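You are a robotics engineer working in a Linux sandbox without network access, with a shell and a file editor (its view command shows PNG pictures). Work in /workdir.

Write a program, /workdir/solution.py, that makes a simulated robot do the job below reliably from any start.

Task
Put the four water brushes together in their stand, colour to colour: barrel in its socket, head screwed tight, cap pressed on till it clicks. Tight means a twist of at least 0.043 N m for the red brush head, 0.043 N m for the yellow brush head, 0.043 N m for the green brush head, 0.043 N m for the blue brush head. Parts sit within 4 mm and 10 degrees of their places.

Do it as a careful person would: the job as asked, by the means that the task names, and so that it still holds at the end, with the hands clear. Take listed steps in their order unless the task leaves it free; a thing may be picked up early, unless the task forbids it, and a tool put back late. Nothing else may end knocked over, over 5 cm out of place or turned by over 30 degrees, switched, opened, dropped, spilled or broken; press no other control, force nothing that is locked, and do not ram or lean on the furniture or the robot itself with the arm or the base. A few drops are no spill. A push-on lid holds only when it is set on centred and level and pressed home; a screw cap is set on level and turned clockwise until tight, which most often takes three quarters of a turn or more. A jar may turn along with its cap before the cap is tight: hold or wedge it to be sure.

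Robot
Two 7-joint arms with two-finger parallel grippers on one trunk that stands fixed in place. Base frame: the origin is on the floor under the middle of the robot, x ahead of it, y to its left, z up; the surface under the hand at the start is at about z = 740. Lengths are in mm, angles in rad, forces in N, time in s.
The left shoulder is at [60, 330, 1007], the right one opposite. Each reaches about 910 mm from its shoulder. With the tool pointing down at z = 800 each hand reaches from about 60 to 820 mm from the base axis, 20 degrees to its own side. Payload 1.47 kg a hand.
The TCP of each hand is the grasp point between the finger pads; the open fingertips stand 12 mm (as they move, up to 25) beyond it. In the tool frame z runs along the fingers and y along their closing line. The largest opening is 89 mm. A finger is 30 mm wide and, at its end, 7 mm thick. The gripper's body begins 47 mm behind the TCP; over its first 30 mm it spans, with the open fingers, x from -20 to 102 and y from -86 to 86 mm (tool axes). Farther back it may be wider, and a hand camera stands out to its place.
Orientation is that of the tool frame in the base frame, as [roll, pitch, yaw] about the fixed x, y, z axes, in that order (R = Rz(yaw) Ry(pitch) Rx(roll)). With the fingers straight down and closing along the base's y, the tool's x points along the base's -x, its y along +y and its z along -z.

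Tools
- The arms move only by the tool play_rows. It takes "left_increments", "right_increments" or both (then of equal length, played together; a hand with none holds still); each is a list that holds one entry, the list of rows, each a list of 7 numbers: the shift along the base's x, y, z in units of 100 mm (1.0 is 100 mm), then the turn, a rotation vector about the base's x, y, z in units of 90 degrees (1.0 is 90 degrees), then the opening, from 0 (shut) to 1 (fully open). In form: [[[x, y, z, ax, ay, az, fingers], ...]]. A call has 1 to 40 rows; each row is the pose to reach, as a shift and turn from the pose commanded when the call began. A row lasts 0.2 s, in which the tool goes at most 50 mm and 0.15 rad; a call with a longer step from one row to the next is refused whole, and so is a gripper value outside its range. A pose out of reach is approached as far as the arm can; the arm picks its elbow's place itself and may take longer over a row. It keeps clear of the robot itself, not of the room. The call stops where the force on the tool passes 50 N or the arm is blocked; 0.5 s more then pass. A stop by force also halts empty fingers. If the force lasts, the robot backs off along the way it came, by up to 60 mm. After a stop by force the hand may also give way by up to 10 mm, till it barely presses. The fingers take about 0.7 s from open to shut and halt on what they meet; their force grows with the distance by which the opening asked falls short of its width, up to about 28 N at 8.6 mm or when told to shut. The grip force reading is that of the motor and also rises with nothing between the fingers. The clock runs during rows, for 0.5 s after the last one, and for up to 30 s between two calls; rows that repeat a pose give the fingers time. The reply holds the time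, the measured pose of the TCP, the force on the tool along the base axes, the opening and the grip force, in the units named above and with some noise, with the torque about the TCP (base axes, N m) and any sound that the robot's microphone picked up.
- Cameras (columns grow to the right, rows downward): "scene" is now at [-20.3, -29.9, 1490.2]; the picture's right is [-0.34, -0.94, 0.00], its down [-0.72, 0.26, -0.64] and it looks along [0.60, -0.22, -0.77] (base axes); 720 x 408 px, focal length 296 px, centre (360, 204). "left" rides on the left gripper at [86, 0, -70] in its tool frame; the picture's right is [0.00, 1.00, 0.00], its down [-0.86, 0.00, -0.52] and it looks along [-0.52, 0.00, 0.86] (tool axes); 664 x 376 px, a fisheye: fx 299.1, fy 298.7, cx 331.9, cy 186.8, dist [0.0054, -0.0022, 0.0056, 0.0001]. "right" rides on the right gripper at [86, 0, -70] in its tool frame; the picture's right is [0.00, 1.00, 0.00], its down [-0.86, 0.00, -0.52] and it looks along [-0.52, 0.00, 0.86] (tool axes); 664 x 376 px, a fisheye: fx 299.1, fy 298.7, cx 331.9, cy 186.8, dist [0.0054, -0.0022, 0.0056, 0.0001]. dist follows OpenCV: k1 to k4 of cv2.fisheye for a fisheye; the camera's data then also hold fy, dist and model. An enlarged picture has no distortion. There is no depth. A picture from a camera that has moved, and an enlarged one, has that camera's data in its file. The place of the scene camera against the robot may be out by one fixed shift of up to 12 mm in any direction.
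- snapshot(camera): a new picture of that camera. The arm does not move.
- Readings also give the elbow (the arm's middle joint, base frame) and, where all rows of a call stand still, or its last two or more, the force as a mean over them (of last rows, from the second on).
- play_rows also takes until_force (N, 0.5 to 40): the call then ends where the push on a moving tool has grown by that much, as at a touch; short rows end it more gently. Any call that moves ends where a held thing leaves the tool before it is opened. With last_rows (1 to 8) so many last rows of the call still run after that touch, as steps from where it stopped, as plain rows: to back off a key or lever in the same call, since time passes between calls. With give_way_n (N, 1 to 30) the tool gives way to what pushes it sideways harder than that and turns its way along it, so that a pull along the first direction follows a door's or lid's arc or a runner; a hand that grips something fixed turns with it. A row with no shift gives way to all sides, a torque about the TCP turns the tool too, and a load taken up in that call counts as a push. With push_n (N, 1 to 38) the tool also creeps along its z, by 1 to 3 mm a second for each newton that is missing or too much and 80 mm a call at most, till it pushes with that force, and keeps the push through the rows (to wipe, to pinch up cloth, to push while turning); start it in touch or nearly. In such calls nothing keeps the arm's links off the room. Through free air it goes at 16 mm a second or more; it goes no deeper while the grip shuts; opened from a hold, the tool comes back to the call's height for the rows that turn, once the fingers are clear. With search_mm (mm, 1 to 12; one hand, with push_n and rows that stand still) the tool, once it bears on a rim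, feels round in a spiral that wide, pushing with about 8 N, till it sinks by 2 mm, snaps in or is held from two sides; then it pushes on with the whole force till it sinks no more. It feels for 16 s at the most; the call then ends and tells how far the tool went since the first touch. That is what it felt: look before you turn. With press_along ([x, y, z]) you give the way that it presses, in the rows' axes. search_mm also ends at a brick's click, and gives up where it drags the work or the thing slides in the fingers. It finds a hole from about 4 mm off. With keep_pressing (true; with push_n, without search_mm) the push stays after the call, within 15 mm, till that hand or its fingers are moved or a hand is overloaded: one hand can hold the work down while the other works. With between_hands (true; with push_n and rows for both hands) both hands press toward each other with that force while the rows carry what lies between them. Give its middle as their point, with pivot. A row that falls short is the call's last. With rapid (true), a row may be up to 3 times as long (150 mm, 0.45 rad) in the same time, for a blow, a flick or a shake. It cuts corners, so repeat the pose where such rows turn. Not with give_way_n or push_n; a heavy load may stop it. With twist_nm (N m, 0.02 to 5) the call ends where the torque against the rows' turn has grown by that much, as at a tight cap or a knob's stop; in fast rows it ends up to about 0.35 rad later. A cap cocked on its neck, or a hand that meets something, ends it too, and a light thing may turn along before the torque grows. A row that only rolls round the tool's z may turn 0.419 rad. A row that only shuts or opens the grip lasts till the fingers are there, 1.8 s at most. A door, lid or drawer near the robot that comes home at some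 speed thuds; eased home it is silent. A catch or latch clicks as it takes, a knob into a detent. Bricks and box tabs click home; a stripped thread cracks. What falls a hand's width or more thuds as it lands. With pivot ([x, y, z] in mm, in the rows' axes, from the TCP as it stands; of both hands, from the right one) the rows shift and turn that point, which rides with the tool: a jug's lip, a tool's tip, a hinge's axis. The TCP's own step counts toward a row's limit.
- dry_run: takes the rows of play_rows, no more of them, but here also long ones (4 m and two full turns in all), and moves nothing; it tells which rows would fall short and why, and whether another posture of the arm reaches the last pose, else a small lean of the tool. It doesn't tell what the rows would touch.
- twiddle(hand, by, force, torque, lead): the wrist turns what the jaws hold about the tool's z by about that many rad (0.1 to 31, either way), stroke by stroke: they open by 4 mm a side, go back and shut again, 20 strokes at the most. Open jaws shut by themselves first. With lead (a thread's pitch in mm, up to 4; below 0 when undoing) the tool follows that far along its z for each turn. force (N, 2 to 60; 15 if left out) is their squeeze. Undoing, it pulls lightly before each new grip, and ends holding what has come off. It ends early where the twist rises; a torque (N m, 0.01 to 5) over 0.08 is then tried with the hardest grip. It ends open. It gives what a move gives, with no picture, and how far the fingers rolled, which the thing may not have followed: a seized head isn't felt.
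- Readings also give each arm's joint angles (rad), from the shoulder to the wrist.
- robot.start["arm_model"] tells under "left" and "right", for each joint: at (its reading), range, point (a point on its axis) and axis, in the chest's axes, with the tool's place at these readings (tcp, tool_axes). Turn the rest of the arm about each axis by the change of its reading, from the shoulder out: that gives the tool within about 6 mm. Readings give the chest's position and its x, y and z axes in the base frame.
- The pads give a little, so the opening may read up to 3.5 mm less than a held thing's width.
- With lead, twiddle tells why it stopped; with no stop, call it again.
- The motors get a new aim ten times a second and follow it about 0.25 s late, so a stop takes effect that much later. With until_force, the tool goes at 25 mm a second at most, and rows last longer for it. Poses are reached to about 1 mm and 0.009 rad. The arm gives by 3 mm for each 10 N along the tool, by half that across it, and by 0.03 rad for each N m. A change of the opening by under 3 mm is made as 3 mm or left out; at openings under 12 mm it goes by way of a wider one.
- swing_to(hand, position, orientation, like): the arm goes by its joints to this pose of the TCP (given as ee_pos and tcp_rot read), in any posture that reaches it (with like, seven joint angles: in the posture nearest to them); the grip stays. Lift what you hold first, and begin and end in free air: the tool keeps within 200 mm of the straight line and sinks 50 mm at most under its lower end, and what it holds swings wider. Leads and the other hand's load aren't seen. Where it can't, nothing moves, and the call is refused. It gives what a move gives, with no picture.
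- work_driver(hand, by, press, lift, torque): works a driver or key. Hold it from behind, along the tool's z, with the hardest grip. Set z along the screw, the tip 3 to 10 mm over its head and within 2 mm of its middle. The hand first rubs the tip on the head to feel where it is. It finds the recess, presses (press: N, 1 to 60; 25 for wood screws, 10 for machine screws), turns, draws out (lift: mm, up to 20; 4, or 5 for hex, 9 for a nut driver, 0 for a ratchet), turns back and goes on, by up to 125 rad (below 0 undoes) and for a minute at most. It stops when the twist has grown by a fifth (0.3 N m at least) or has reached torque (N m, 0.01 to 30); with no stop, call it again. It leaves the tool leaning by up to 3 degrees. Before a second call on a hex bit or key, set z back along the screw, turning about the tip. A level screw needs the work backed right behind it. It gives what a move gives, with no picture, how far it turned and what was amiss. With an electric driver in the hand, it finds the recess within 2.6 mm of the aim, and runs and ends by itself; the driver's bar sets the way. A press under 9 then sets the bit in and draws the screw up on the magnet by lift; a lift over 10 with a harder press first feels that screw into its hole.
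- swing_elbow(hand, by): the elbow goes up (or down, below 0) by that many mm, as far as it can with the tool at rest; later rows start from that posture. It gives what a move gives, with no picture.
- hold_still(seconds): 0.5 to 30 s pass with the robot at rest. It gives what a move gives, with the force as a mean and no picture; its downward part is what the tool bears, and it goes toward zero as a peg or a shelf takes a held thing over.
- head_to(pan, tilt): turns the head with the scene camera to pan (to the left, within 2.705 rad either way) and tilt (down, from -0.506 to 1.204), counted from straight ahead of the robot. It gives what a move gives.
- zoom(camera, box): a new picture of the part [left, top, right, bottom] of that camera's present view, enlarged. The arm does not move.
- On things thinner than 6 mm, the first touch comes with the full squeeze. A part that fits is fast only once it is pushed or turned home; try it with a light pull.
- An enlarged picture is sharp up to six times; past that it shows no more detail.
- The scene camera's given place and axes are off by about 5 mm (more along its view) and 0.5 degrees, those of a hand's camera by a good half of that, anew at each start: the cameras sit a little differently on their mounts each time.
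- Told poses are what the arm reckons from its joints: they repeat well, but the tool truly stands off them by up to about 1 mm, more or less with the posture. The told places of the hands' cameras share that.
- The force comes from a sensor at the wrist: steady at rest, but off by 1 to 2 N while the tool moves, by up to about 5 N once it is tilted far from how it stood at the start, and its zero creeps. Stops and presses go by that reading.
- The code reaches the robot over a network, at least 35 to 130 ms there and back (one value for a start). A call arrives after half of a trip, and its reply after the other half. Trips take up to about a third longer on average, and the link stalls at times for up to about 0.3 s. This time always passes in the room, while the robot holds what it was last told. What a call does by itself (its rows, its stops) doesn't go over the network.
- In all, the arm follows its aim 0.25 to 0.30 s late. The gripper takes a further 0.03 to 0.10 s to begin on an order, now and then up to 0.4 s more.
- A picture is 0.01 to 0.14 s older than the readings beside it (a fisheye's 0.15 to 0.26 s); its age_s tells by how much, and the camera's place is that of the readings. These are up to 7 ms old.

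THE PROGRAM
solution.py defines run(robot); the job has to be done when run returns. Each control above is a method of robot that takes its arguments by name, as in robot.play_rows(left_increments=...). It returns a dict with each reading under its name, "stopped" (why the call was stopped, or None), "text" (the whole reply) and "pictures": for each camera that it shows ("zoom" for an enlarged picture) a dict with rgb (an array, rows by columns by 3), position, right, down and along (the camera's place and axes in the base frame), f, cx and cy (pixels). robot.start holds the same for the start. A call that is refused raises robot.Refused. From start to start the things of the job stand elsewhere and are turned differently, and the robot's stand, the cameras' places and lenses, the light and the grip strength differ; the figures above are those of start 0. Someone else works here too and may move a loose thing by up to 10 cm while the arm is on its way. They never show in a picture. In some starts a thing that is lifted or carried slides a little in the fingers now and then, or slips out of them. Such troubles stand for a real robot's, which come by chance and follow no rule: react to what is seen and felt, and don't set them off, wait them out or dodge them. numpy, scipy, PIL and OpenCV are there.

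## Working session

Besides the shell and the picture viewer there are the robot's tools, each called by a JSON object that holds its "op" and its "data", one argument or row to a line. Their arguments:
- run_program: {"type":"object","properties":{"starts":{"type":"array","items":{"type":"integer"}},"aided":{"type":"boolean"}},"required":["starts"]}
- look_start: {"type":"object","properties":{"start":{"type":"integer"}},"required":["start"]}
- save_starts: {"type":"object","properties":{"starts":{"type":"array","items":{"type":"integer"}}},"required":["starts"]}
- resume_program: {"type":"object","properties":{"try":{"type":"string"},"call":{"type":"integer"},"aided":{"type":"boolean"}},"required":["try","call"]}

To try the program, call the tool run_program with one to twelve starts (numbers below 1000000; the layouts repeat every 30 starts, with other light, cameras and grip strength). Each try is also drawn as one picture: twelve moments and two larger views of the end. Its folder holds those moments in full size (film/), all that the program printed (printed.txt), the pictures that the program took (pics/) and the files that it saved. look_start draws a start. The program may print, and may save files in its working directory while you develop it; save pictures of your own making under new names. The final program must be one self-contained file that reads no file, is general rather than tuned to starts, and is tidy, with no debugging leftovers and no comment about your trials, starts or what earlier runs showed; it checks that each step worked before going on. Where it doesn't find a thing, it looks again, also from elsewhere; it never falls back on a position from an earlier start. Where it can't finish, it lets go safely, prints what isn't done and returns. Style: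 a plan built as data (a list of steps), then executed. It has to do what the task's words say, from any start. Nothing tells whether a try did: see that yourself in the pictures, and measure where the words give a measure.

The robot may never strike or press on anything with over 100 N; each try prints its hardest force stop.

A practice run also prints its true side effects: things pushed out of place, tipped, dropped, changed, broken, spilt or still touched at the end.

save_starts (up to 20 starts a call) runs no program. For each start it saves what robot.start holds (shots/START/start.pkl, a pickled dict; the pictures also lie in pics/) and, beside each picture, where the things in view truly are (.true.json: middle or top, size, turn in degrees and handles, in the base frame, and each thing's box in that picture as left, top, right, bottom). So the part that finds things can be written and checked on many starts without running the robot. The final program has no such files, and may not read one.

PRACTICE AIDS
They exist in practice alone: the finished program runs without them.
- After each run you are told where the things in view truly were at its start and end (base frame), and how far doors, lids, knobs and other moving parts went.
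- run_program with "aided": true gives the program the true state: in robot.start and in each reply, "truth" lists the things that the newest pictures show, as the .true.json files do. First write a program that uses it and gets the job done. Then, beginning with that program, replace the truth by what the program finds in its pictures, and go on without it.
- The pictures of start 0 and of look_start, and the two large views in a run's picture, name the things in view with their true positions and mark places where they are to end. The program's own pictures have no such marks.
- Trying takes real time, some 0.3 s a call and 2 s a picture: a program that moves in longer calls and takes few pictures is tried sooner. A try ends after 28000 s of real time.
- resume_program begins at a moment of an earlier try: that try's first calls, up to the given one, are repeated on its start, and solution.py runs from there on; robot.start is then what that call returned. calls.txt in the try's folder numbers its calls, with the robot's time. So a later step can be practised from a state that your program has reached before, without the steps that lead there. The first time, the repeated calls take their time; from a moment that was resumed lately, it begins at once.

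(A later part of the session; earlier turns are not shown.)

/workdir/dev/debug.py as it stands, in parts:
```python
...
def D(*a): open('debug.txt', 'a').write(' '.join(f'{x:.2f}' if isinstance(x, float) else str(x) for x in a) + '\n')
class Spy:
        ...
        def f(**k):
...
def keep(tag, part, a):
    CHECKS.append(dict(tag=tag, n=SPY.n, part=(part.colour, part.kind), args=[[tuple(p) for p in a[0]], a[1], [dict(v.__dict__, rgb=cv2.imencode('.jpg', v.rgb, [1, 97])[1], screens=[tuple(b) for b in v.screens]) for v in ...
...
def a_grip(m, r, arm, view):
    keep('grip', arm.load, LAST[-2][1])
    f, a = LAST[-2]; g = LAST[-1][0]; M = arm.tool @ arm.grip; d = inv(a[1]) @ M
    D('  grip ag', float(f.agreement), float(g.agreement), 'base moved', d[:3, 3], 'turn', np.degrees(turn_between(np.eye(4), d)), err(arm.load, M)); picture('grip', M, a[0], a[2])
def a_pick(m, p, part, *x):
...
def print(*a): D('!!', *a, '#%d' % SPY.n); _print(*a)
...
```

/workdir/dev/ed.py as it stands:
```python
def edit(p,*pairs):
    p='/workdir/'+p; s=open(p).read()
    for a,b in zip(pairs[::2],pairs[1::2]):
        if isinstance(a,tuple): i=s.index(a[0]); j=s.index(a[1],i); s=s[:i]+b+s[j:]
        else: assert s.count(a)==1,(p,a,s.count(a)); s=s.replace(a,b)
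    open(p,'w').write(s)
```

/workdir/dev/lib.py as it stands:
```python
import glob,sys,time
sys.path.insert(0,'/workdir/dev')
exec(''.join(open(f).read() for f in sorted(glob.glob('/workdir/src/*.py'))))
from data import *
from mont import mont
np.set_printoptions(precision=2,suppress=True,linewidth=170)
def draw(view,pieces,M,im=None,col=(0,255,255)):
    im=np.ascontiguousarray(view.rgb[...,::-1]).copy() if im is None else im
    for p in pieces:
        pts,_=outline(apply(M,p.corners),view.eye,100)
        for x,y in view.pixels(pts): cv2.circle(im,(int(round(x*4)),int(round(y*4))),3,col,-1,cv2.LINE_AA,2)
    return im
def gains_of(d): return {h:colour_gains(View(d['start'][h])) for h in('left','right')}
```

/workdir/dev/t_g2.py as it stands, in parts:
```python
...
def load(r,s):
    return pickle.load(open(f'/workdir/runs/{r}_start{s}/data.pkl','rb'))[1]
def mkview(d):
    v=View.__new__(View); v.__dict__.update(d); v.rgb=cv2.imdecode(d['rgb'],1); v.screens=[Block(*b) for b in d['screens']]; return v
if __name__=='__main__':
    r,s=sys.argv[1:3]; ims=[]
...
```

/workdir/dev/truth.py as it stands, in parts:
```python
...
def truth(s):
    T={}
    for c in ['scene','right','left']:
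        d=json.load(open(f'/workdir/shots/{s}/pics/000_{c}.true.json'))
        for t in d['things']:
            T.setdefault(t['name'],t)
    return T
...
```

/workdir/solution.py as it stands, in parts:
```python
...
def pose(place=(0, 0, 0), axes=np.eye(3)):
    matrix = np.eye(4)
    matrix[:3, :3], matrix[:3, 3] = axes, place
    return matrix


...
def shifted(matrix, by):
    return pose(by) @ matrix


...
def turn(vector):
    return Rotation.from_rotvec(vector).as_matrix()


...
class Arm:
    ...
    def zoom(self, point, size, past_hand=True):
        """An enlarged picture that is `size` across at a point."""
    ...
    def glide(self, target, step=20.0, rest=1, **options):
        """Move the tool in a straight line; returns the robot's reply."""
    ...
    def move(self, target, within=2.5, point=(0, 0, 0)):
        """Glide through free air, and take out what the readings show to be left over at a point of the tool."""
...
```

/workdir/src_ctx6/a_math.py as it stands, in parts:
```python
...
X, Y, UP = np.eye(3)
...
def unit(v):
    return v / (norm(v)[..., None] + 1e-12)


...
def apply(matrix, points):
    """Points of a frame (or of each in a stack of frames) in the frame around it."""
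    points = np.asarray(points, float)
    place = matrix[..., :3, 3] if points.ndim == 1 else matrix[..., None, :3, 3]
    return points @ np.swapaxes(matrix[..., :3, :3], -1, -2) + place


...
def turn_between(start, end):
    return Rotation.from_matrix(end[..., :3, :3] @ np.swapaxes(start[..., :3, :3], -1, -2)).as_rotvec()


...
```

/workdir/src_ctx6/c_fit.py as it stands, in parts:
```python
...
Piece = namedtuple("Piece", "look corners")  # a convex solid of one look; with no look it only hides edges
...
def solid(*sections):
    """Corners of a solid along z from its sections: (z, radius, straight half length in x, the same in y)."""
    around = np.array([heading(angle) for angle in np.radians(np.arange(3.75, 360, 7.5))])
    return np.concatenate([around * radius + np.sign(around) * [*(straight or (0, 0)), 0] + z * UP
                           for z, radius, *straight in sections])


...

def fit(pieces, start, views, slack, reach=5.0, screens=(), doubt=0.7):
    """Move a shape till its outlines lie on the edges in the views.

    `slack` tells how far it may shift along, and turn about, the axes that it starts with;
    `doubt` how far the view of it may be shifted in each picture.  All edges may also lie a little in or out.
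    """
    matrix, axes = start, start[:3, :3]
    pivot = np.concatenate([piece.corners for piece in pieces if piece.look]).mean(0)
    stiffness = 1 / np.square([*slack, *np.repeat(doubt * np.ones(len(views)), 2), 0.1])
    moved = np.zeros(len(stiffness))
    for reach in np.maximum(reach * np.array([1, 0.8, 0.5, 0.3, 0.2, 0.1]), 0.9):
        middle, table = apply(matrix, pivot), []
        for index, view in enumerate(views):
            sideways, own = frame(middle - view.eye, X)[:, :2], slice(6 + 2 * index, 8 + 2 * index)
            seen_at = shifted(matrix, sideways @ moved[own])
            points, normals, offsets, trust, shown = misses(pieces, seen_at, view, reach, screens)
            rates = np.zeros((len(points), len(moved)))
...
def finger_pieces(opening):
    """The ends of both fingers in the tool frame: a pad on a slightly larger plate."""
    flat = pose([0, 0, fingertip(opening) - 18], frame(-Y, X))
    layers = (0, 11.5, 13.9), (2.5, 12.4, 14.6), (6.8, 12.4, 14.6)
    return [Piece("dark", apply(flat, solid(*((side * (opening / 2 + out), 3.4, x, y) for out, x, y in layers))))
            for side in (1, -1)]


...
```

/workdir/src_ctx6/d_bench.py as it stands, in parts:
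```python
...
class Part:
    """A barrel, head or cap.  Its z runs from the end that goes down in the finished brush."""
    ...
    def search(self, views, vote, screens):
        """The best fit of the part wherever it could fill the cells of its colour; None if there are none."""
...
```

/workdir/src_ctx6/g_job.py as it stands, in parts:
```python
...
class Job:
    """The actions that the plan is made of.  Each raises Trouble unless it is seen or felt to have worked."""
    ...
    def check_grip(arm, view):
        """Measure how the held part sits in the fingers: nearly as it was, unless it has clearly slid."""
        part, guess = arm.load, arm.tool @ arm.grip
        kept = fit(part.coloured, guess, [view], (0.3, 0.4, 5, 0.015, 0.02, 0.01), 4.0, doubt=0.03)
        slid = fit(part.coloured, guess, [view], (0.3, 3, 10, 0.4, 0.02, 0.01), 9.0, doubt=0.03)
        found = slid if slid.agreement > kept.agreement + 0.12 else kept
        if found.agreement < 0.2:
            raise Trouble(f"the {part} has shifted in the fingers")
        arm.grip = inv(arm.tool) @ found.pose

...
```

```bash
cd /workdir && python3 - <<'EOF'
import glob,re,numpy as np,collections
Z=collections.defaultdict(list)
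for d in glob.glob('runs/03[56]_start*'):
    step=''
    for l in open(d+'/debug.txt'):
        if l[0] not in ' !': step=l.split()[0]+' '+(l.split('#')[0].split()[-1] if '#' in l else '')
        m=re.search(r'mounted \w+ (\w+) ag (\S+).* z (\S+)',l)
        if m and float(m[2])>.6: Z[step,m[1]].append(float(m[3]))
for k,v in Z.items(): print(k,len(v),np.percentile(v,[5,25,50,75,95]).round(1))
EOF
cd dev; cat > t_g4.py <<'EOF'
from t_g2 import *
G=[]
for d in sorted(glob.glob('/workdir/runs/03[456]_start*')):
    try: C=pickle.load(open(d+'/data.pkl','rb'))[1]
    except Exception as e: continue
    last=-9
    for c in C:
        if c['tag']!='grip': continue
        first=c['n']-last>4; last=c['n']
        if first and c['truth'] and c['truth']['tilt']<90: G.append((d.split('/')[-1],c))
pickle.dump(G,open('grips.pkl','wb'))
import collections; print(collections.Counter(c['part'][1] for _,c in G))
for kind in('head','cap'):
  for d,c in G:
    if c['part'][1]!=kind: continue
    P=[Piece(*p) for p in c['args'][0]]; g=c['args'][1]; v=mkview(c['args'][2][0]); t=c['truth']; part=Part(*c['part'])
    T=apply(inv(g),np.array(t['centre']))-part.height/2*UP
    if t['tilt']>2 or abs(T[1])>2.2 or abs(T[2])>3:
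        tr=fit(P,g,[v],(1.5,8,8,0.001,0.02,0.01),7.0,doubt=0.03); m=inv(g)@tr.pose
        print(d,c['n'],kind,c['part'][0][:3],'true',T.round(1),'tilt',t['tilt'],'| transl fit',m[:3,3].round(1),'ag %.2f'%tr.agreement,'eye',apply(inv(g),v.eye).round(0))
EOF
python3 t_g4.py
```

```text
('stand barrel', 'barrel') 91 [745.4 746.2 746.8 747.6 748.2]
('set head', 'barrel') 187 [745.4 746.3 746.8 748.2 755. ]
('set head', 'head') 84 [846.  846.6 847.2 847.9 849.1]
('screw tight', 'head') 78 [846.  846.7 847.3 847.9 848.9]
('set cap', 'head') 166 [841.7 842.4 843.1 843.5 844.5]
('set cap', 'cap') 83 [858.1 859.3 860.  860.9 861.7]
('press home', 'cap') 57 [858.4 859.6 860.1 860.8 861.6]
Counter({'barrel': 106, 'head': 102, 'cap': 83})
035_start11 354 head yel true [ 0.9  0.  -0.3] tilt 3 | transl fit [-0.  -0.2  2.1] ag 0.32 eye [   1. -126.  -11.]
035_start11 410 head yel true [ 0.2 -1.1 -1.7] tilt 4 | transl fit [-0.   0.6 -0.6] ag 0.48 eye [   1. -128.    7.]
035_start16 373 head gre true [0.  0.4 0.4] tilt 3 | transl fit [-0.  -0.1 -0.5] ag 0.53 eye [  -1. -132.    9.]
035_start16 475 head blu true [0.3 0.5 0.5] tilt 3 | transl fit [ 0.   0.4 -1.2] ag 0.44 eye [  -1. -133.    9.]
035_start2 220 head red true [0.9 0.2 0.3] tilt 3 | transl fit [ 0.   1.5 -0. ] ag 0.39 eye [  -2. -129.  -12.]
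035_start5 620 head gre true [ 0.4 -4.8  0.7] tilt 1 | transl fit [0.  2.8 3.4] ag 0.36 eye [   1. -129.  -10.]
035_start5 1096 head yel true [-1.1 -1.6  0.5] tilt 3 | transl fit [-0.2  2.4  1.6] ag 0.44 eye [   1. -127.   -7.]
035_start7 285 head yel true [-1.1 -1.7 -0.8] tilt 3 | transl fit [-0.1  1.   0.8] ag 0.30 eye [   1. -126.  -13.]
036_start10 216 head red true [ 0.6 -1.6 -1.8] tilt 3 | transl fit [0.1 2.8 1.1] ag 0.53 eye [   2. -127.   -7.]
036_start18 486 head red true [-0.7  1.7 -0.1] tilt 3 | transl fit [-0.  -0.  -0.2] ag 0.45 eye [   2. -138.    8.]
036_start18 569 head yel true [0.3 0.  0.1] tilt 3 | transl fit [-0.  -0.2  1.7] ag 0.35 eye [   4. -128.  -10.]
036_start25 429 head blu true [-0.6 -3.4 -1.8] tilt 1 | transl fit [ 0.   3.  -0.5] ag 0.51 eye [   1. -126.  -11.]
036_start26 400 head gre true [-0.4 -2.1  0.4] tilt 3 | transl fit [0.  3.7 1.3] ag 0.48 eye [  -2. -132.  -11.]
036_start26 494 head blu true [ 0.4 -0.9  0.5] tilt 3 | transl fit [0.3 4.7 1.4] ag 0.49 eye [   3. -124.  -10.]
036_start8 458 head red true [ 0.6  3.1 -0. ] tilt 1 | transl fit [ 0.1  3.3 -1.2] ag 0.58 eye [   2. -132.    4.]
036_start8 523 head yel true [-0.7  0.1  1.1] tilt 3 | transl fit [-0.2  3.5 -0.1] ag 0.38 eye [   1. -129.  -12.]
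036_start8 654 head gre true [-1.5  0.7  1.2] tilt 3 | transl fit [-0.1  3.9  0.1] ag 0.36 eye [   1. -128.  -11.]
035_start11 702 cap blu true [ 0.1 -2.5 -0.1] tilt 0 | transl fit [-0.2 -1.   1.6] ag 0.60 eye [   1. -125.    1.]
035_start2 511 cap red true [-0.1 -2.3 -0.8] tilt 1 | transl fit [-0.3 -1.6 -1. ] ag 0.97 eye [  -1. -129.    8.]
035_start6 508 cap gre true [ 0.5 -2.2  1.6] tilt 2 | transl fit [-0.1 -2.6  1.1] ag 0.79 eye [  -4. -129.    4.]
036_start25 524 cap yel true [-0.3 -1.2 -0.6] tilt 3 | transl fit [-0.1 -0.1 -1. ] ag 0.64 eye [   1. -106.  -41.]
036_start8 829 cap red true [-0.5 -0.1  5.2] tilt 0 | transl fit [0.2 0.8 3.2] ag 0.68 eye [   2. -126.   -1.]
```

```bash
cd /workdir/dev && cat ed.py && cat > t_g5.py <<'EOF'
from t_g2 import *
G=[(d,c) for d,c in pickle.load(open('grips.pkl','rb')) if c['part'][1]=='barrel' and c['truth']['tilt']<2]
for L,ch,r0,rt,r in ((96,4,3.5,4.4,6),(95,4,3.5,4.4,6),(95,3,3.5,4.4,6),(95,5,3.5,4.4,6),(95,4,3.5,3.8,6),(95,4,3.5,5,6),(95,4,3,4.4,6),(95,4,4,4.4,6),(95,4,3.5,4.4,6.15),(95,4,3.5,4.4,5.85)):
    R=[]
    for d,c in G[::2]:
        P=[Piece(c['part'][0],solid((0,r0,3.9,.8),(4,r,3.9,.8),(L-ch,r,3.9,.8),(L,rt,3.9,.8))),Piece(None,solid((L,3.9),(103,3.9)))]
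        g=c['args'][1]; v=mkview(c['args'][2][0]); t=c['truth']
        tr=fit(P,g,[v],(1.5,8,8,0.001,0.02,0.01),7.0,doubt=0.03); m=inv(g)@tr.pose; T=apply(inv(g),np.array(t['centre']))-51.5*UP
        R.append([*(m[:3,3]-T),tr.agreement])
    R=np.array(R); print(L,ch,r0,rt,r,R.mean(0).round(3).tolist(),R.std(0).round(2))
EOF
OMP_NUM_THREADS=1 python3 t_g5.py
```

```text
def edit(p,*pairs):
    p='/workdir/'+p; s=open(p).read()
    for a,b in zip(pairs[::2],pairs[1::2]):
        if isinstance(a,tuple): i=s.index(a[0]); j=s.index(a[1],i); s=s[:i]+b+s[j:]
        else: assert s.count(a)==1,(p,a,s.count(a)); s=s.replace(a,b)
    open(p,'w').write(s)
96 4 3.5 4.4 6 [0.1, 1.425, -0.85, 0.965] [0.75 0.93 1.04 0.03]
95 4 3.5 4.4 6 [0.107, 0.455, -0.303, 0.953] [0.75 1.08 1.03 0.03]
95 3 3.5 4.4 6 [0.105, 0.448, -0.3, 0.952] [0.75 1.05 1.01 0.03]
95 5 3.5 4.4 6 [0.108, 0.449, -0.306, 0.954] [0.75 1.06 1.03 0.03]
95 4 3.5 3.8 6 [0.108, 0.426, -0.283, 0.946] [0.75 1.11 1.05 0.03]
95 4 3.5 5 6 [0.107, 0.594, -0.379, 0.955] [0.75 1.02 0.99 0.03]
95 4 3 4.4 6 [0.112, 0.211, -0.45, 0.944] [0.75 1.14 1.02 0.03]
95 4 4 4.4 6 [0.104, 0.742, -0.186, 0.952] [0.75 1.02 1.03 0.03]
95 4 3.5 4.4 6.15 [0.122, 2.094, -1.018, 0.909] [0.75 1.78 1.08 0.04]
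95 4 3.5 4.4 5.85 [0.093, 0.012, -0.171, 0.964] [0.75 0.9  1.   0.03]
```

```bash
cd /workdir && python3 - <<'EOF'
import glob,re,numpy as np
O={}
for d in glob.glob('runs/03[3456]_start*'):
    try: l=[l for l in open(d+'/debug.txt') if 'missing' in l][-1]
    except Exception: continue
    o=re.findall(r'array\(\[(.*?)\]\)',l); O[d.split('start')[1]]=[[float(x) for x in a.split(',')] for a in o]
A=np.array(list(O.values())); print(len(A),A.mean(0).round(2),A.std(0).round(2))
for k in sorted(O,key=int): print(k,O[k])
EOF
```

```text
22 [[-0.44  0.54  1.94]
 [-0.01  0.11  0.71]] [[1.62 2.   2.93]
 [1.57 2.12 3.34]]
2 [[-1.2, 1.2, 0.8], [1.3, -0.2, -0.1]]
5 [[-1.8, -0.1, 2.5], [-1.3, 1.6, 2.5]]
6 [[-1.5, -4.1, 2.0], [3.4, 4.5, -1.3]]
7 [[-0.4, -1.1, -1.7], [-0.1, -0.9, 3.5]]
8 [[0.4, -2.2, 8.3], [-2.1, -0.4, 1.2]]
10 [[-1.8, 3.7, 3.0], [-0.2, 0.8, -2.9]]
11 [[-1.2, -0.2, 4.0], [-0.8, -0.4, -3.3]]
12 [[-1.6, 3.0, -1.0], [-0.8, 4.1, 0.9]]
13 [[1.3, -2.3, -1.0], [1.8, -0.4, 8.2]]
14 [[0.9, 3.2, 0.7], [1.3, 0.1, 3.7]]
15 [[2.8, -0.9, 4.8], [0.9, -0.7, 1.1]]
16 [[0.4, 1.9, 1.0], [1.0, 4.1, -1.6]]
17 [[0.7, 3.3, 3.5], [0.7, -4.0, -4.6]]
18 [[-3.5, 0.1, 1.4], [-2.3, 1.6, -4.3]]
19 [[1.0, 3.1, -0.9], [0.7, -1.6, 6.7]]
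20 [[-2.9, -0.8, 5.5], [-1.8, -2.3, 2.4]]
21 [[1.9, -0.8, 3.4], [-0.1, -2.3, 0.8]]
22 [[-0.2, 0.7, 0.2], [2.2, -1.1, 1.5]]
23 [[-2.0, 0.5, -4.9], [-2.7, -1.2, -1.0]]
24 [[1.3, 1.7, 0.6], [-1.5, 1.0, -1.2]]
25 [[0.1, 0.6, 4.5], [-1.2, 1.6, 5.5]]
26 [[-2.3, 1.3, 6.0], [1.3, -1.4, -2.1]]
```

```bash
cd /workdir/dev && python3 - <<'EOF'
from ed import edit
edit('src/c_fit.py',
'def fit(pieces, start, views, slack, reach=5.0, screens=(), doubt=0.7):','def fit(pieces, start, views, slack, reach=5.0, screens=(), doubt=0.7, pivot=None):',
'''    `slack` tells how far it may shift along, and turn about, the axes that it starts with;
''','''    `slack` tells how far it may shift along, and turn about, the axes that it starts with, at its middle or a pivot;
''',
'''    pivot = np.concatenate([piece.corners for piece in pieces if piece.look]).mean(0)
''','''    if pivot is None:
        pivot = np.concatenate([piece.corners for piece in pieces if piece.look]).mean(0)
''',
'layers = (0, 11.5, 13.9), (2.5, 12.4, 14.6), (6.8, 12.4, 14.6)','layers = (0.55, 11.5, 13.9), (3.05, 12.4, 14.6), (7.35, 12.4, 14.6)')
EOF
cat > t_g6.py <<'EOF'
from t_g2 import *
G=pickle.load(open('grips.pkl','rb'))
def prep(c):
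    v=mkview(c['args'][2][0]); g=c['args'][1]; part=Part(*c['part'])
    v.eye=v.eye-1.36*unit(apply(g,UP*part.handle[0])-v.eye); return v,g,part
if __name__=='__main__':
  for d,c in G:
    if c['part'][1]!='barrel': continue
    v,g,part=prep(c); t=c['truth']; T=apply(inv(g),np.array(t['centre']))-part.height/2*UP
    kept=fit(part.coloured,g,[v],(0.3,0.4,5,0.015,0.02,0.01),4.0,doubt=0.03)
    out=''
    for sl in ((0.3,0.3,5,0.08,0.02,0.01),(0.3,1,5,0.04,0.02,0.01)):
        s=fit(part.coloured,g,[v],sl,9.0,doubt=0.03,pivot=UP*part.length); m=inv(g)@s.pose
        out+=' | %.2f base %s turn %.1f'%(s.agreement,m[:3,3].round(1),np.degrees(turn_between(np.eye(4),m))[0])
    print(d[2:].replace('start',''),c['n'],'true',T[1:].round(1),'tilt',t['tilt'],'kept %.2f'%kept.agreement,(inv(g)@kept.pose)[1:3,3].round(1),out)
EOF
OMP_NUM_THREADS=1 python3 t_g6.py
```

```text
5_10 46 true [-0.2  1.2] tilt 0 kept 0.99 [-0.2 -1.3]  | 0.99 base [ 0.7 -0.9 -1.1] turn -0.5 | 0.99 base [ 0.7 -0.7 -1.2] turn -0.4
5_10 75 true [-0.5  1.2] tilt 0 kept 0.97 [-0.1 -1.3]  | 0.97 base [ 0.6 -0.8 -1.1] turn -0.5 | 0.97 base [ 0.6 -0.7 -1.2] turn -0.4
5_10 135 true [-0.4  0.2] tilt 1 kept 0.98 [-0.1 -1.9]  | 0.98 base [-0.5 -0.3 -1.8] turn -0.2 | 0.98 base [-0.5 -0.3 -1.9] turn -0.2
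5_10 164 true [0.3 0.4] tilt 0 kept 0.97 [ 0.1 -1.6]  | 0.98 base [ 0.4  0.6 -1.8] turn 0.4 | 0.98 base [ 0.4  0.6 -1.8] turn 0.3
5_11 67 true [-0.2 -0.3] tilt 1 kept 0.88 [0.  0.1]  | 0.91 base [-0.8  0.   0.1] turn 0.0 | 0.91 base [-0.8  0.   0.1] turn 0.0
5_11 149 true [0.3 0.4] tilt 0 kept 0.91 [-0.1 -1.9]  | 0.92 base [-0.3 -2.3 -1. ] turn -1.3 | 0.92 base [-0.2 -1.8 -1.2] turn -1.0
5_11 181 true [0.5 0.8] tilt 0 kept 0.93 [-0.  -2.5]  | 0.97 base [-0.1 -2.3 -1.5] turn -1.3 | 0.97 base [-0.1 -1.8 -1.7] turn -0.9
5_12 46 true [-0.2  1.3] tilt 1 kept 0.85 [-0.  -1.4]  | 0.84 base [-0.4 -1.  -1.3] turn -0.6 | 0.84 base [-0.4 -0.7 -1.3] turn -0.4
5_12 100 true [0.4 0.3] tilt 0 kept 0.79 [ 0.  -1.8]  | 0.84 base [-0.7  0.2 -1.9] turn 0.1 | 0.85 base [-0.7  0.3 -1.9] turn 0.2
5_12 151 true [ 0.2 -1. ] tilt 0 kept 0.99 [ 0.1 -0.5]  | 0.99 base [-0.4  0.5 -0.6] turn 0.3 | 0.99 base [-0.4  0.4 -0.6] turn 0.2
5_13 64 true [-0.8  0.2] tilt 1 kept 0.71 [-0.3 -0.4]  | 0.84 base [ 0.9 -0.8 -0.1] turn -0.5 | 0.84 base [ 0.9 -0.8 -0.1] turn -0.5
5_13 118 true [0.2 2.1] tilt 0 kept 0.72 [0.  1.3]  | 0.90 base [1.3 1.2 0.9] turn 0.7 | 0.90 base [1.3 0.9 1. ] turn 0.5
5_13 153 true [0.3 0.9] tilt 1 kept 0.78 [ 0.  -1.5]  | 0.83 base [ 0.7  0.  -1.5] turn 0.0 | 0.83 base [ 0.7  0.  -1.5] turn 0.0
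5_13 189 true [ 0.4 -1. ] tilt 1 kept 0.83 [-0.1 -2.5]  | 0.82 base [ 0.7 -1.7 -1.8] turn -1.0 | 0.82 base [ 0.7 -1.4 -1.9] turn -0.7
5_14 65 true [-0.1 -0.3] tilt 1 kept 0.94 [-0.   0.3]  | 0.97 base [-0.8  0.9 -0.2] turn 0.6 | 0.97 base [-0.8  0.8 -0.1] turn 0.4
5_14 117 true [-0.1  0.1] tilt 1 kept 0.96 [0.2 0.2]  | 0.97 base [-0.2  0.8 -0.1] turn 0.5 | 0.97 base [-0.2  0.8 -0.1] turn 0.5
5_14 173 true [ 0.1 -0.1] tilt 1 kept 0.98 [0.1 0.9]  | 0.99 base [0.1 0.8 0.5] turn 0.5 | 0.99 base [0.1 0.8 0.6] turn 0.4
5_14 209 true [-0.2 -1.6] tilt 0 kept 0.96 [-0.  -3.6]  | 0.96 base [ 0.5 -0.3 -3.5] turn -0.2 | 0.96 base [ 0.5 -0.2 -3.6] turn -0.1
5_15 48 true [0.2 0.6] tilt 0 kept 0.57 [-0.  -1.3]  | 0.81 base [ 1.3 -1.5 -0.9] turn -0.9 | 0.81 base [ 1.3 -1.1 -1. ] turn -0.6
5_15 79 true [0.4 0.4] tilt 0 kept 0.58 [-0.1 -1.6]  | 0.78 base [ 1.2 -1.  -1.4] turn -0.6 | 0.78 base [ 1.2 -0.6 -1.4] turn -0.3
5_15 115 true [0.1 0.6] tilt 1 kept 0.70 [ 0.  -1.4]  | 0.84 base [ 1.2  0.  -1.4] turn 0.0 | 0.84 base [ 1.2  0.1 -1.4] turn 0.1
5_15 148 true [-1.3  0.5] tilt 0 kept 0.83 [-0.  -1.2]  | 0.87 base [ 0.9 -0.5 -1.1] turn -0.3 | 0.87 base [ 0.9 -0.3 -1.2] turn -0.2
5_16 68 true [-0.8 -0.5] tilt 0 kept 0.83 [ 0.  -0.1]  | 0.96 base [ 1.1  1.2 -0.6] turn 0.7 | 0.96 base [ 1.1  1.  -0.5] turn 0.5
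5_16 121 true [ 1. -0.] tilt 0 kept 0.96 [ 0.2 -1.2]  | 0.97 base [ 0.6  0.8 -1.5] turn 0.5 | 0.97 base [ 0.6  0.7 -1.5] turn 0.4
5_16 169 true [0.9 1. ] tilt 0 kept 0.82 [ 0.1 -1.3]  | 0.91 base [ 1.1  0.2 -1.3] turn 0.1 | 0.91 base [ 1.1  0.2 -1.3] turn 0.1
5_16 196 true [ 1.7 -1.8] tilt 0 kept 0.95 [ 0.3 -3. ]  | 0.95 base [ 0.3  0.9 -3.2] turn 0.5 | 0.95 base [ 0.3  0.8 -3.2] turn 0.4
5_2 45 true [ 1.5 -1.2] tilt 2 kept 0.90 [ 0.1 -0.5]  | 0.98 base [-0.4  3.  -2.2] turn 1.8 | 0.98 base [-0.4  2.8 -2.1] turn 1.6
5_2 75 true [ 0.2 -0.6] tilt 0 kept 0.97 [ 0.  -1.9]  | 0.98 base [-0.7  0.  -2. ] turn 0.0 | 0.98 base [-0.7  0.  -2. ] turn 0.0
5_2 105 true [ 0.3 -0.6] tilt 1 kept 0.94 [-0.  -2.2]  | 0.96 base [ 0.8  0.1 -2.2] turn 0.1 | 0.96 base [ 0.8  0.1 -2.2] turn 0.1
5_2 134 true [-0.3 -0.5] tilt 0 kept 0.90 [-0.  -2.3]  | 0.87 base [ 0.6 -0.7 -2.1] turn -0.4 | 0.87 base [ 0.6 -0.6 -2.1] turn -0.3
5_5 195 true [-2.   0.2] tilt 1 kept 0.85 [-0.1 -2.8]  | 0.93 base [ 0.6 -2.4 -1.4] turn -1.4 | 0.93 base [ 0.6 -2.3 -1.5] turn -1.3
5_5 301 true [-0.1  0.8] tilt 0 kept 0.91 [0.2 0.4]  | 0.97 base [-0.3  2.9 -0.7] turn 1.8 | 0.97 base [-0.3  2.6 -0.6] turn 1.4
5_5 353 true [-0.5 -0.7] tilt 1 kept 0.64 [ 0.2 -0.9]  | 0.76 base [ 0.9  1.  -1.2] turn 0.6 | 0.77 base [ 0.9  1.  -1.2] turn 0.5
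5_6 45 true [0.6 0.5] tilt 1 kept 0.81 [-0.1 -1.3]  | 0.89 base [ 0.7 -1.7 -0.7] turn -1.0 | 0.89 base [ 0.7 -1.4 -0.8] turn -0.8
5_6 77 true [-0.  -0.3] tilt 0 kept 0.94 [-0.2 -2. ]  | 0.95 base [ 0.2 -1.6 -1.4] turn -1.0 | 0.95 base [ 0.2 -1.4 -1.5] turn -0.8
5_6 109 true [ 2.7 -1.5] tilt 4 kept 0.78 [0.1 0.3]  | 0.97 base [ 0.2  6.5 -2.3] turn 3.9 | 0.96 base [ 0.2  5.7 -2.1] turn 3.1
5_6 142 true [-0.3 -0.8] tilt 1 kept 0.85 [-0. -2.]  | 0.87 base [ 1.3  0.2 -2. ] turn 0.1 | 0.89 base [ 1.3  0.  -2. ] turn 0.0
5_7 45 true [-1.6 -1. ] tilt 1 kept 0.82 [-0.2 -2.5]  | 0.97 base [-0.7 -5.  -0.5] turn -3.0 | 0.96 base [-0.7 -3.8 -0.9] turn -2.0
5_7 80 true [ 1.4 -0.8] tilt 1 kept 0.98 [-0.1 -1.9]  | 0.94 base [-0.7 -0.7 -1.7] turn -0.4 | 0.94 base [-0.7 -0.6 -1.7] turn -0.4
5_7 112 true [-1.9 -0.7] tilt 1 kept 0.77 [-0.1 -2.6]  | 0.95 base [ 0.5 -4.8 -0.6] turn -2.9 | 0.94 base [ 0.5 -3.8 -1. ] turn -2.0
5_7 151 true [-2.  -0.4] tilt 1 kept 0.43 [-0. -2.]  | 0.71 base [ 1.9 -2.4 -1. ] turn -1.5 | 0.71 base [ 1.9 -1.8 -1.2] turn -0.9
5_8 562 true [1.4 0.7] tilt 0 kept 0.55 [-0.   0.2]  | 0.83 base [ 1.5  4.4 -1.7] turn 2.6 | 0.82 base [ 1.5  3.7 -1.5] turn 2.0
6_10 46 true [0.7 0.4] tilt 0 kept 0.99 [-0.  -1.4]  | 0.97 base [-0.1  0.  -1.4] turn 0.0 | 0.97 base [-0.1  0.  -1.4] turn -0.0
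6_10 76 true [ 0.6 -0.5] tilt 0 kept 0.95 [-0.  -1.6]  | 0.95 base [ 0.   0.8 -1.9] turn 0.5 | 0.95 base [ 0.   0.7 -1.9] turn 0.3
6_10 122 true [-0.1  0.9] tilt 0 kept 0.98 [-0.1 -1.1]  | 0.98 base [-0.1 -0.6 -1. ] turn -0.3 | 0.98 base [-0.1 -0.5 -1.1] turn -0.3
6_10 151 true [0.6 0.7] tilt 0 kept 0.98 [ 0.  -1.5]  | 0.99 base [ 0.2  0.7 -1.7] turn 0.4 | 0.99 base [ 0.2  0.6 -1.7] turn 0.3
6_17 52 true [ 0.3 -1.2] tilt 1 kept 0.85 [-0.  -2.5]  | 0.87 base [-0.6  0.3 -2.6] turn 0.2 | 0.87 base [-0.6  0.1 -2.6] turn 0.1
6_17 90 true [ 0.5 -1.4] tilt 1 kept 0.87 [ 0.  -2.7]  | 0.90 base [-0.6  0.7 -3. ] turn 0.4 | 0.90 base [-0.6  0.5 -3. ] turn 0.2
6_17 135 true [-0.  -1.8] tilt 1 kept 0.88 [ 0.2 -3.2]  | 0.93 base [-0.8  0.9 -3.5] turn 0.5 | 0.93 base [-0.8  0.9 -3.5] turn 0.5
6_17 196 true [ 0.1 -1.2] tilt 0 kept 0.82 [0.1 1. ]  | 0.98 base [-0.5  3.7 -0.5] turn 2.2 | 0.98 base [-0.5  3.4 -0.4] turn 1.8
6_17 327 true [0.9 1.1] tilt 0 kept 0.81 [0.1 2.5]  | 0.97 base [-0.6  3.4  1.1] turn 2.0 | 0.97 base [-0.7  3.   1.3] turn 1.6
6_17 462 true [ 1.2 -0. ] tilt 0 kept 0.81 [0.1 2.4]  | 0.96 base [-0.6  4.2  0.6] turn 2.5 | 0.96 base [-0.6  3.6  0.8] turn 2.0
6_17 948 true [0.1 0. ] tilt 0 kept 0.80 [0.1 1.7]  | 0.92 base [-0.6  3.4  0.3] turn 2.0 | 0.91 base [-0.7  2.8  0.5] turn 1.5
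6_17 1000 true [ 3.  -0.2] tilt 5 kept 0.42 [ 0.  -0.5]  | 0.97 base [-0.5 10.7  0.7] turn 6.4 | 0.95 base [-0.6  9.5  1. ] turn 5.2
6_17 1141 true [-0.3 -1.3] tilt 1 kept 0.57 [0.  0.3]  | 0.93 base [-1.7  2.6 -0.9] turn 1.5 | 0.93 base [-1.7  2.3 -0.8] turn 1.2
6_17 1270 true [ 2.6 -0. ] tilt 4 kept 0.61 [0.1 4. ]  | 0.99 base [-0.3  8.8  0.6] turn 5.2 | 0.96 base [-0.3  7.6  0.9] turn 4.2
6_17 1410 true [2.6 0.2] tilt 2 kept 0.70 [0.1 3.4]  | 0.99 base [-0.   7.1  0.5] turn 4.2 | 0.96 base [-0.1  6.3  0.7] turn 3.4
6_17 1459 true [ 0.4 -0.1] tilt 1 kept 0.84 [0.1 1.4]  | 0.97 base [-0.1  2.7  0.2] turn 1.6 | 0.97 base [-0.1  2.5  0.2] turn 1.3
6_18 48 true [1.4 0.1] tilt 1 kept 0.81 [ 0.  -1.8]  | 0.87 base [ 0.7  0.4 -2. ] turn 0.3 | 0.87 base [ 0.8  0.3 -2. ] turn 0.2
6_18 86 true [ 1.4 -1.2] tilt 1 kept 0.88 [ 0.1 -3.1]  | 0.87 base [ 0.5  0.5 -3.1] turn 0.3 | 0.87 base [ 0.5  0.6 -3.2] turn 0.3
6_18 122 true [1.4 0.5] tilt 1 kept 0.82 [ 0.1 -0.7]  | 0.90 base [ 0.6  2.1 -1.4] turn 1.3 | 0.90 base [ 0.6  1.8 -1.3] turn 1.0
6_18 273 true [2.1 2.4] tilt 1 kept 0.76 [0.1 1.1]  | 0.90 base [ 0.7  3.  -0. ] turn 1.8 | 0.90 base [0.7 2.4 0.1] turn 1.3
6_18 415 true [ 1.8 -0.3] tilt 0 kept 0.77 [ 0.1 -0.6]  | 0.87 base [ 0.1  2.1 -1.7] turn 1.3 | 0.87 base [ 0.1  2.  -1.7] turn 1.1
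6_18 453 true [ 2.2 -0.8] tilt 1 kept 0.89 [ 0.3 -2.3]  | 0.91 base [-0.3  1.6 -2.7] turn 0.9 | 0.91 base [-0.3  1.4 -2.6] turn 0.8
6_19 53 true [0.7 0.5] tilt 0 kept 0.89 [-0.1 -1.7]  | 0.92 base [-0.7 -2.3 -0.6] turn -1.3 | 0.92 base [-0.7 -1.7 -0.7] turn -0.9
6_19 141 true [ 0.7 -0.2] tilt 1 kept 0.92 [0.1 0.2]  | 0.98 base [-0.7  1.2 -0.4] turn 0.7 | 0.98 base [-0.7  1.1 -0.4] turn 0.6
6_19 196 true [0.2 0.9] tilt 0 kept 0.88 [0.1 1.8]  | 0.94 base [-0.7  2.   1. ] turn 1.2 | 0.94 base [-0.7  1.7  1.1] turn 0.9
6_19 250 true [1.  0.2] tilt 0 kept 0.92 [0.1 0.4]  | 0.96 base [-0.5  2.1 -0.4] turn 1.2 | 0.96 base [-0.5  1.8 -0.3] turn 1.0
6_20 48 true [ 0.4 -1.2] tilt 0 kept 0.98 [-0.1 -1.8]  | 0.98 base [-0.1 -0.5 -1.7] turn -0.3 | 0.98 base [-0.1 -0.4 -1.8] turn -0.2
6_20 83 true [ 0.9 -0.8] tilt 0 kept 0.90 [ 0.  -0.9]  | 0.90 base [ 0.7  0.  -0.9] turn 0.0 | 0.90 base [ 0.7  0.  -0.9] turn -0.0
6_20 123 true [ 0.9 -0.4] tilt 1 kept 0.96 [ 0. -1.]  | 0.97 base [ 0.6  0.2 -1. ] turn 0.1 | 0.97 base [ 0.6  0.2 -1. ] turn 0.1
6_20 159 true [ 0. -1.] tilt 0 kept 0.91 [-0.  -1.4]  | 0.94 base [ 0.7 -1.1 -1.1] turn -0.6 | 0.94 base [ 0.7 -0.9 -1.2] turn -0.5
6_21 70 true [0.6 0.3] tilt 1 kept 0.98 [ 0.1 -0.8]  | 0.98 base [-0.1  0.5 -0.9] turn 0.3 | 0.98 base [-0.1  0.4 -0.9] turn 0.2
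6_21 124 true [ 1.8 -0.8] tilt 3 kept 0.79 [0.1 0.7]  | 0.96 base [-0.5  3.6 -0.8] turn 2.2 | 0.95 base [-0.5  3.  -0.7] turn 1.6
6_21 281 true [ 1.7 -0.2] tilt 2 kept 0.74 [0.1 0.3]  | 0.96 base [-0.7  4.  -0.9] turn 2.4 | 0.95 base [-0.7  3.1 -0.9] turn 1.7
6_21 418 true [0.4 0.4] tilt 0 kept 0.92 [-0.2 -1.8]  | 0.97 base [ 0.9 -1.1 -1.4] turn -0.7 | 0.97 base [ 0.9 -1.  -1.5] turn -0.6
6_21 472 true [ 0.4 -0.3] tilt 1 kept 0.98 [ 0.1 -1.1]  | 0.99 base [ 0.6  0.5 -1.2] turn 0.3 | 0.99 base [ 0.6  0.4 -1.2] turn 0.2
6_21 523 true [10.5  0.6] tilt 11 kept 0.25 [ 0.  -2.7]  | 0.95 base [ 0.1 21.1  0.8] turn 12.7 | 0.44 base [-0.4  6.7  6.2] turn 3.7
6_21 688 true [ 4.4 -1.5] tilt 5 kept 0.54 [0. 2.]  | 0.98 base [-0.4 10.1 -1.7] turn 6.0 | 0.95 base [-0.3  8.7 -1.3] turn 4.7
6_21 834 true [-0.1 -1.6] tilt 0 kept 0.98 [ 0.  -1.4]  | 0.97 base [-0.1  0.  -1.4] turn 0.0 | 0.97 base [-0.1  0.  -1.4] turn 0.0
6_22 63 true [-0.  -0.2] tilt 0 kept 0.85 [ 0.  -1.4]  | 0.92 base [-0.9  0.1 -1.4] turn 0.0 | 0.92 base [-0.9  0.1 -1.4] turn 0.0
6_22 109 true [-0.   0.6] tilt 0 kept 0.89 [ 0.1 -1.2]  | 0.88 base [-0.4  0.2 -1.2] turn 0.1 | 0.88 base [-0.4  0.1 -1.2] turn 0.1
6_22 158 true [1. 1.] tilt 0 kept 0.88 [0.2 2.2]  | 0.99 base [0.5 2.8 0.3] turn 1.7 | 0.99 base [0.5 2.7 0.3] turn 1.5
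6_22 210 true [0.2 0.5] tilt 1 kept 0.93 [0.1 1. ]  | 0.97 base [0.6 2.2 0.1] turn 1.3 | 0.97 base [0.6 1.6 0.3] turn 0.9
6_23 65 true [0.4 0.5] tilt 1 kept 0.57 [-0.1 -1.7]  | 0.87 base [-1.9 -0.  -1.8] turn -0.0 | 0.87 base [-1.9 -0.  -1.8] turn 0.0
6_23 96 true [0.4 0.4] tilt 0 kept 0.99 [ 0.  -1.5]  | 0.99 base [-0.5  0.  -1.5] turn 0.0 | 0.99 base [-0.5  0.  -1.5] turn 0.0
6_23 129 true [ 0.5 -0.3] tilt 1 kept 0.82 [ 0.1 -1. ]  | 0.93 base [-0.9  1.5 -1.5] turn 0.9 | 0.92 base [-0.9  1.2 -1.5] turn 0.7
6_23 164 true [2.4 0.2] tilt 5 kept 0.50 [-0.  2.]  | 0.93 base [-1.2  6.5 -0.6] turn 3.9 | 0.91 base [-1.3  5.6 -0.5] turn 3.1
6_23 304 true [ 0.8 -0.4] tilt 1 kept 0.60 [0.  0.4]  | 0.94 base [-1.7  2.4 -0.6] turn 1.4 | 0.93 base [-1.7  2.1 -0.6] turn 1.1
6_24 47 true [4.1 0.2] tilt 4 kept 0.78 [0.1 0.5]  | 0.99 base [-0.4  6.2 -2.1] turn 3.7 | 0.98 base [-0.4  5.4 -1.8] turn 3.0
6_24 83 true [ 2.8 -0.8] tilt 2 kept 0.90 [ 0.1 -1.4]  | 0.96 base [ 0.3  3.  -2.6] turn 1.8 | 0.96 base [ 0.3  2.5 -2.5] turn 1.3
6_24 147 true [0.4 1.4] tilt 1 kept 0.89 [0.1 0.4]  | 0.93 base [-0.2  1.7 -0.2] turn 1.0 | 0.93 base [-0.2  1.5 -0.1] turn 0.8
6_24 199 true [0.2 0.5] tilt 1 kept 0.90 [0.2 0.2]  | 0.95 base [-0.8  1.6 -0.3] turn 1.0 | 0.95 base [-0.8  1.3 -0.2] turn 0.7
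6_25 48 true [-1.3 -0.7] tilt 1 kept 0.90 [-0.1 -2.3]  | 0.96 base [-0.  -2.5 -1.3] turn -1.5 | 0.96 base [-0.  -2.2 -1.4] turn -1.2
6_25 80 true [-1.6 -1.1] tilt 1 kept 0.91 [-0.2 -3.1]  | 0.94 base [-0.  -2.  -2.3] turn -1.2 | 0.94 base [-0.  -1.7 -2.4] turn -0.9
6_25 116 true [-2.1 -0.5] tilt 1 kept 0.89 [-0.1 -1.7]  | 0.94 base [-0.6 -2.3 -0.8] turn -1.3 | 0.94 base [-0.6 -1.7 -1. ] turn -0.9
6_25 150 true [-0.9 -0.3] tilt 1 kept 0.89 [-0.1 -1.5]  | 0.93 base [-0.7 -1.4 -1.1] turn -0.8 | 0.93 base [-0.7 -1.  -1.2] turn -0.5
6_26 48 true [-0.7 -0.1] tilt 0 kept 0.88 [-0.1 -1.7]  | 0.97 base [-0.6 -2.2 -0.6] turn -1.3 | 0.97 base [-0.6 -2.1 -0.7] turn -1.1
6_26 80 true [-0.7  0.5] tilt 0 kept 0.89 [-0.2 -0.9]  | 0.94 base [-0.  -1.3 -0.4] turn -0.8 | 0.94 base [-0.  -1.2 -0.4] turn -0.7
6_26 113 true [-0.3  0.5] tilt 0 kept 0.93 [-0.2 -1.3]  | 0.97 base [-0.8 -1.2 -1. ] turn -0.7 | 0.97 base [-0.8 -1.1 -1. ] turn -0.6
6_26 203 true [0.2 0.5] tilt 1 kept 0.74 [0.1 1. ]  | 0.96 base [ 1.5  2.3 -0.1] turn 1.4 | 0.95 base [1.5 1.8 0.1] turn 1.0
6_8 64 true [-1.6 -0.3] tilt 1 kept 0.61 [-0.  -3.3]  | 0.92 base [ 1.5 -2.4 -2.3] turn -1.5 | 0.91 base [ 1.5 -2.  -2.4] turn -1.1
6_8 111 true [-1.3 -0.3] tilt 0 kept 0.84 [-0.  -0.6]  | 0.93 base [ 1.1 -0.  -0.6] turn -0.0 | 0.93 base [ 1.1 -0.  -0.6] turn -0.0
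6_8 199 true [1.4 0.9] tilt 0 kept 0.50 [ 0.  -1.7]  | 0.82 base [ 1.9  1.9 -2.5] turn 1.1 | 0.81 base [ 1.8  1.6 -2.4] turn 0.9
6_8 252 true [3.4 0.9] tilt 3 kept 0.39 [-0.  -0.4]  | 0.79 base [ 1.7  6.4 -2.8] turn 3.8 | 0.72 base [ 1.8  3.  -1.5] turn 1.6
6_8 392 true [0.5 2.1] tilt 1 kept 0.49 [ 0.1 -0.3]  | 0.78 base [ 1.6  1.7 -1. ] turn 1.0 | 0.77 base [ 1.6  1.2 -0.8] turn 0.6
```

```bash
cd /workdir/dev && cat > t_g7.py <<'EOF'
from t_g6 import *
for kind in('head','cap'):
  R=[]
  for d,c in G:
    if c['part'][1]!=kind: continue
    v,g,part=prep(c); t=c['truth']; T=apply(inv(g),np.array(t['centre']))-part.height/2*UP
    r=[*T]
    for sl,reach,pv in (((0.3,0.4,5,0.015,0.02,0.01),4,None),((0.3,0.4,5,0.015,0.02,0.01),part.length/16+3,UP*part.length),((0.3,0.4,5,0.04,0.02,0.01),part.length/16+3,UP*part.length),((0.3,0.4,2,0.015,0.02,0.01),6,UP*part.length)):
        s=fit(part.coloured,g,[v],sl,reach,doubt=0.03,pivot=pv); m=inv(g)@s.pose
        r+=[*(apply(m,UP*part.height/2)-UP*part.height/2-T),s.agreement]
    R.append(r)
  R=np.array(R); print(kind,'true',R[:,:3].mean(0),R[:,:3].std(0))
  for i in range(4): E=R[:,3+4*i:7+4*i]; print('  ',E.mean(0),E.std(0),np.abs(E).max(0),'min ag',np.sort(E[:,3])[:4])
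EOF
OMP_NUM_THREADS=1 python3 t_g7.py
```

```text
head true [ 0.   -0.25  0.15] [0.57 1.01 1.01]
   [-0.    0.25  0.16  0.41] [0.56 1.01 1.14 0.09] [1.57 4.82 2.98 0.59] min ag [0.26 0.28 0.28 0.28]
   [-0.    0.25  0.16  0.41] [0.57 1.01 1.14 0.09] [1.57 4.82 2.98 0.59] min ag [0.25 0.26 0.28 0.28]
   [-0.    0.24  0.16  0.41] [0.57 1.   1.14 0.09] [1.57 4.8  2.95 0.59] min ag [0.28 0.28 0.28 0.29]
   [-0.    0.25  0.13  0.4 ] [0.57 1.01 1.1  0.09] [1.57 4.81 2.88 0.59] min ag [0.17 0.22 0.24 0.26]
cap true [ 0.03 -0.42  0.05] [0.42 0.85 1.05]
   [-0.03  0.42 -0.44  0.64] [0.42 0.85 0.88 0.14] [0.99 2.45 2.46 0.98] min ag [0.36 0.37 0.4  0.42]
   [-0.02  0.42 -0.44  0.67] [0.43 0.85 0.88 0.13] [1.17 2.44 2.49 0.98] min ag [0.35 0.36 0.4  0.44]
   [-0.02  0.4  -0.44  0.67] [0.43 0.84 0.88 0.14] [1.18 2.42 2.49 0.98] min ag [0.35 0.36 0.4  0.44]
   [-0.02  0.42 -0.43  0.67] [0.43 0.85 0.87 0.13] [1.17 2.45 2.45 0.98] min ag [0.35 0.37 0.4  0.43]
```

```bash
cd /workdir/dev && python3 - <<'EOF'
from ed import edit
edit('src/g_job.py',
('        """Measure how the held part sits in the fingers','        if found.agreement < 0.2:'),
'''        """Measure how the held part sits in the fingers.  A barrel that slides swings about its upper end."""
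        part = arm.load
        slack = (0.3, 0.4, 5, 0.08 if part.kind == "barrel" else 0.015, 0.02, 0.01)
        found = fit(part.coloured, arm.tool @ arm.grip, [view], slack, 3 + part.length / 16, doubt=0.03, pivot=UP * part.length)
''')
edit('dev/debug.py',"keep('grip', arm.load, LAST[-2][1])\n    f, a = LAST[-2]; g = LAST[-1][0];","keep('grip', arm.load, LAST[-1][1])\n    f, a = LAST[-1];",
"float(f.agreement), float(g.agreement), 'base moved'","float(f.agreement), 'base moved'")
EOF
cat > exp_jam.py <<'EOF'


def insert(arm, part, way):
    travel, base = part.mouth - part.rest, arm.grip[:3, 3]
    rim = shifted(way.tool, travel * UP); b = apply(rim, base)
    for deg, gw in ((0, 0), (3, 0), (-3, 0), (6, 0), (-6, 0), (6, 3), (-6, 3), (0, 3), (0, 0)):
        high = shifted(pose(b, turn(way.side * np.radians(deg))) @ pose(-b) @ rim, 2.2 * UP)
        low = shifted(high, -UP * (travel + 1.8))
        arm.move(high, 0.5, base); f0 = arm.force
        for force in 3, 6, 10, 15:
            opts = dict(give_way_n=gw) if gw and force > 3 else {}
            r = arm.glide(low, 2.0, until_force=force, **opts)
            t = SPY.truth.get(f'{part.colour} brush {part.kind}')
            D('  JAM', deg, gw, force, 'depth', float(rim[2, 3] - arm.tool[2, 3]), 'F', np.array([way.back, way.side, UP]) @ (arm.force - f0), 'T', r[arm.side + '_torque'], 'off', np.array([way.back, way.side]) @ (arm.tool - high)[:3, 3], 'rot', np.degrees(turn_between(high, arm.tool)) @ way.side, str(r['stopped'])[:40])
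            if not r['stopped'] or rim[2, 3] - arm.tool[2, 3] > travel - 1: break
        if gw: arm.aim = arm.tool
        if deg == 0 and gw == 0 and insert.n: return
        insert.n = 1
        arm.glide(shifted(arm.aim, UP * (high[2, 3] - arm.aim[2, 3] + 5)), 3)
        arm.move(shifted(high, 5 * UP))
        v = arm.zoom(apply(arm.tool @ arm.grip, UP * 48), 170, past_hand=False)
        g = arm.grip; Job.check_grip(arm, v); arm.grip = g
def ins(arm, part, way):
    insert.n = 0; insert(arm, part, way)
Job.insert = staticmethod(ins)
_mp = make_plan
make_plan = lambda parts: _mp(parts)[:3]
EOF
cd .. && cat src/*.py dev/debug.py dev/exp_jam.py > solution.py
```

```text
(no output)
```

{"op": "run_program", "data": {
  "starts": [20],
  "aided": true
}}

```text
start 20: the program ran to its end; ended at 600 s after 377 calls; force stops 0; side effects: none; picture: runs/037_start20/film.png
truly, at the start (base frame, mm): brush stand middle [563.0, 12.0, 760.0], turned -107.0 degrees; red brush barrel middle [476.0, -357.0, 764.0], turned -87.0 degrees; yellow brush barrel middle [471.0, -253.0, 764.0], turned -87.0 degrees; green brush barrel middle [478.0, -408.0, 764.0], turned -87.0 degrees; blue brush barrel middle [473.0, -305.0, 764.0], turned -87.0 degrees; red brush head middle [732.0, 41.0, 748.0], turned -16.0 degrees; red brush cap middle [701.0, -418.0, 748.0], turned -98.0 degrees; yellow brush head middle [732.0, -214.0, 750.0], turned -48.0 degrees; yellow brush cap middle [637.0, -345.0, 753.0], turned 136.0 degrees; green brush head middle [396.0, -109.0, 748.0], turned -85.0 degrees; green brush cap middle [386.0, -361.0, 747.0], turned -69.0 degrees; blue brush head middle [728.0, -325.0, 752.0], turned 62.0 degrees; blue brush cap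 middle [738.0, -271.0, 752.0], turned 48.0 degrees; barrel board middle [473.0, -331.0, 748.0], turned -87.0 degrees; stamp frame middle [555.0, 273.0, 774.0], turned -90.0 degrees; peg board middle [685.0, -197.0, 749.0], turned -90.0 degrees
truly, at the end (base frame, mm): brush stand middle [563.0, 12.0, 760.0], turned -107.0 degrees; red brush barrel middle [594.0, 91.0, 799.0], turned -107.0 degrees; yellow brush barrel middle [578.0, 38.0, 799.0], turned -107.0 degrees; green brush barrel middle [478.0, -408.0, 764.0], turned -87.0 degrees; blue brush barrel middle [473.0, -305.0, 764.0], turned -87.0 degrees; red brush head middle [732.0, 41.0, 748.0], turned -16.0 degrees; red brush cap middle [701.0, -418.0, 748.0], turned -98.0 degrees; yellow brush head middle [732.0, -214.0, 750.0], turned -48.0 degrees; yellow brush cap middle [637.0, -345.0, 753.0], turned 136.0 degrees; green brush head middle [396.0, -109.0, 748.0], turned -85.0 degrees; green brush cap middle [386.0, -361.0, 747.0], turned -69.0 degrees; blue brush head middle [728.0, -325.0, 752.0], turned 62.0 degrees; blue brush cap middle [738.0, -271.0, 752.0], turned 48.0 degrees; stamp frame middle [555.0, 273.0, 774.0], turned -90.0 degrees; thumb nut middle [680.0, 253.0, 756.0], turned 90.0 degrees; thumb nut middle [680.0, 313.0, 756.0], turned 90.0 degrees
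stand the red barrel: the red barrel is not to be seen in its place
All four brushes are assembled.
```

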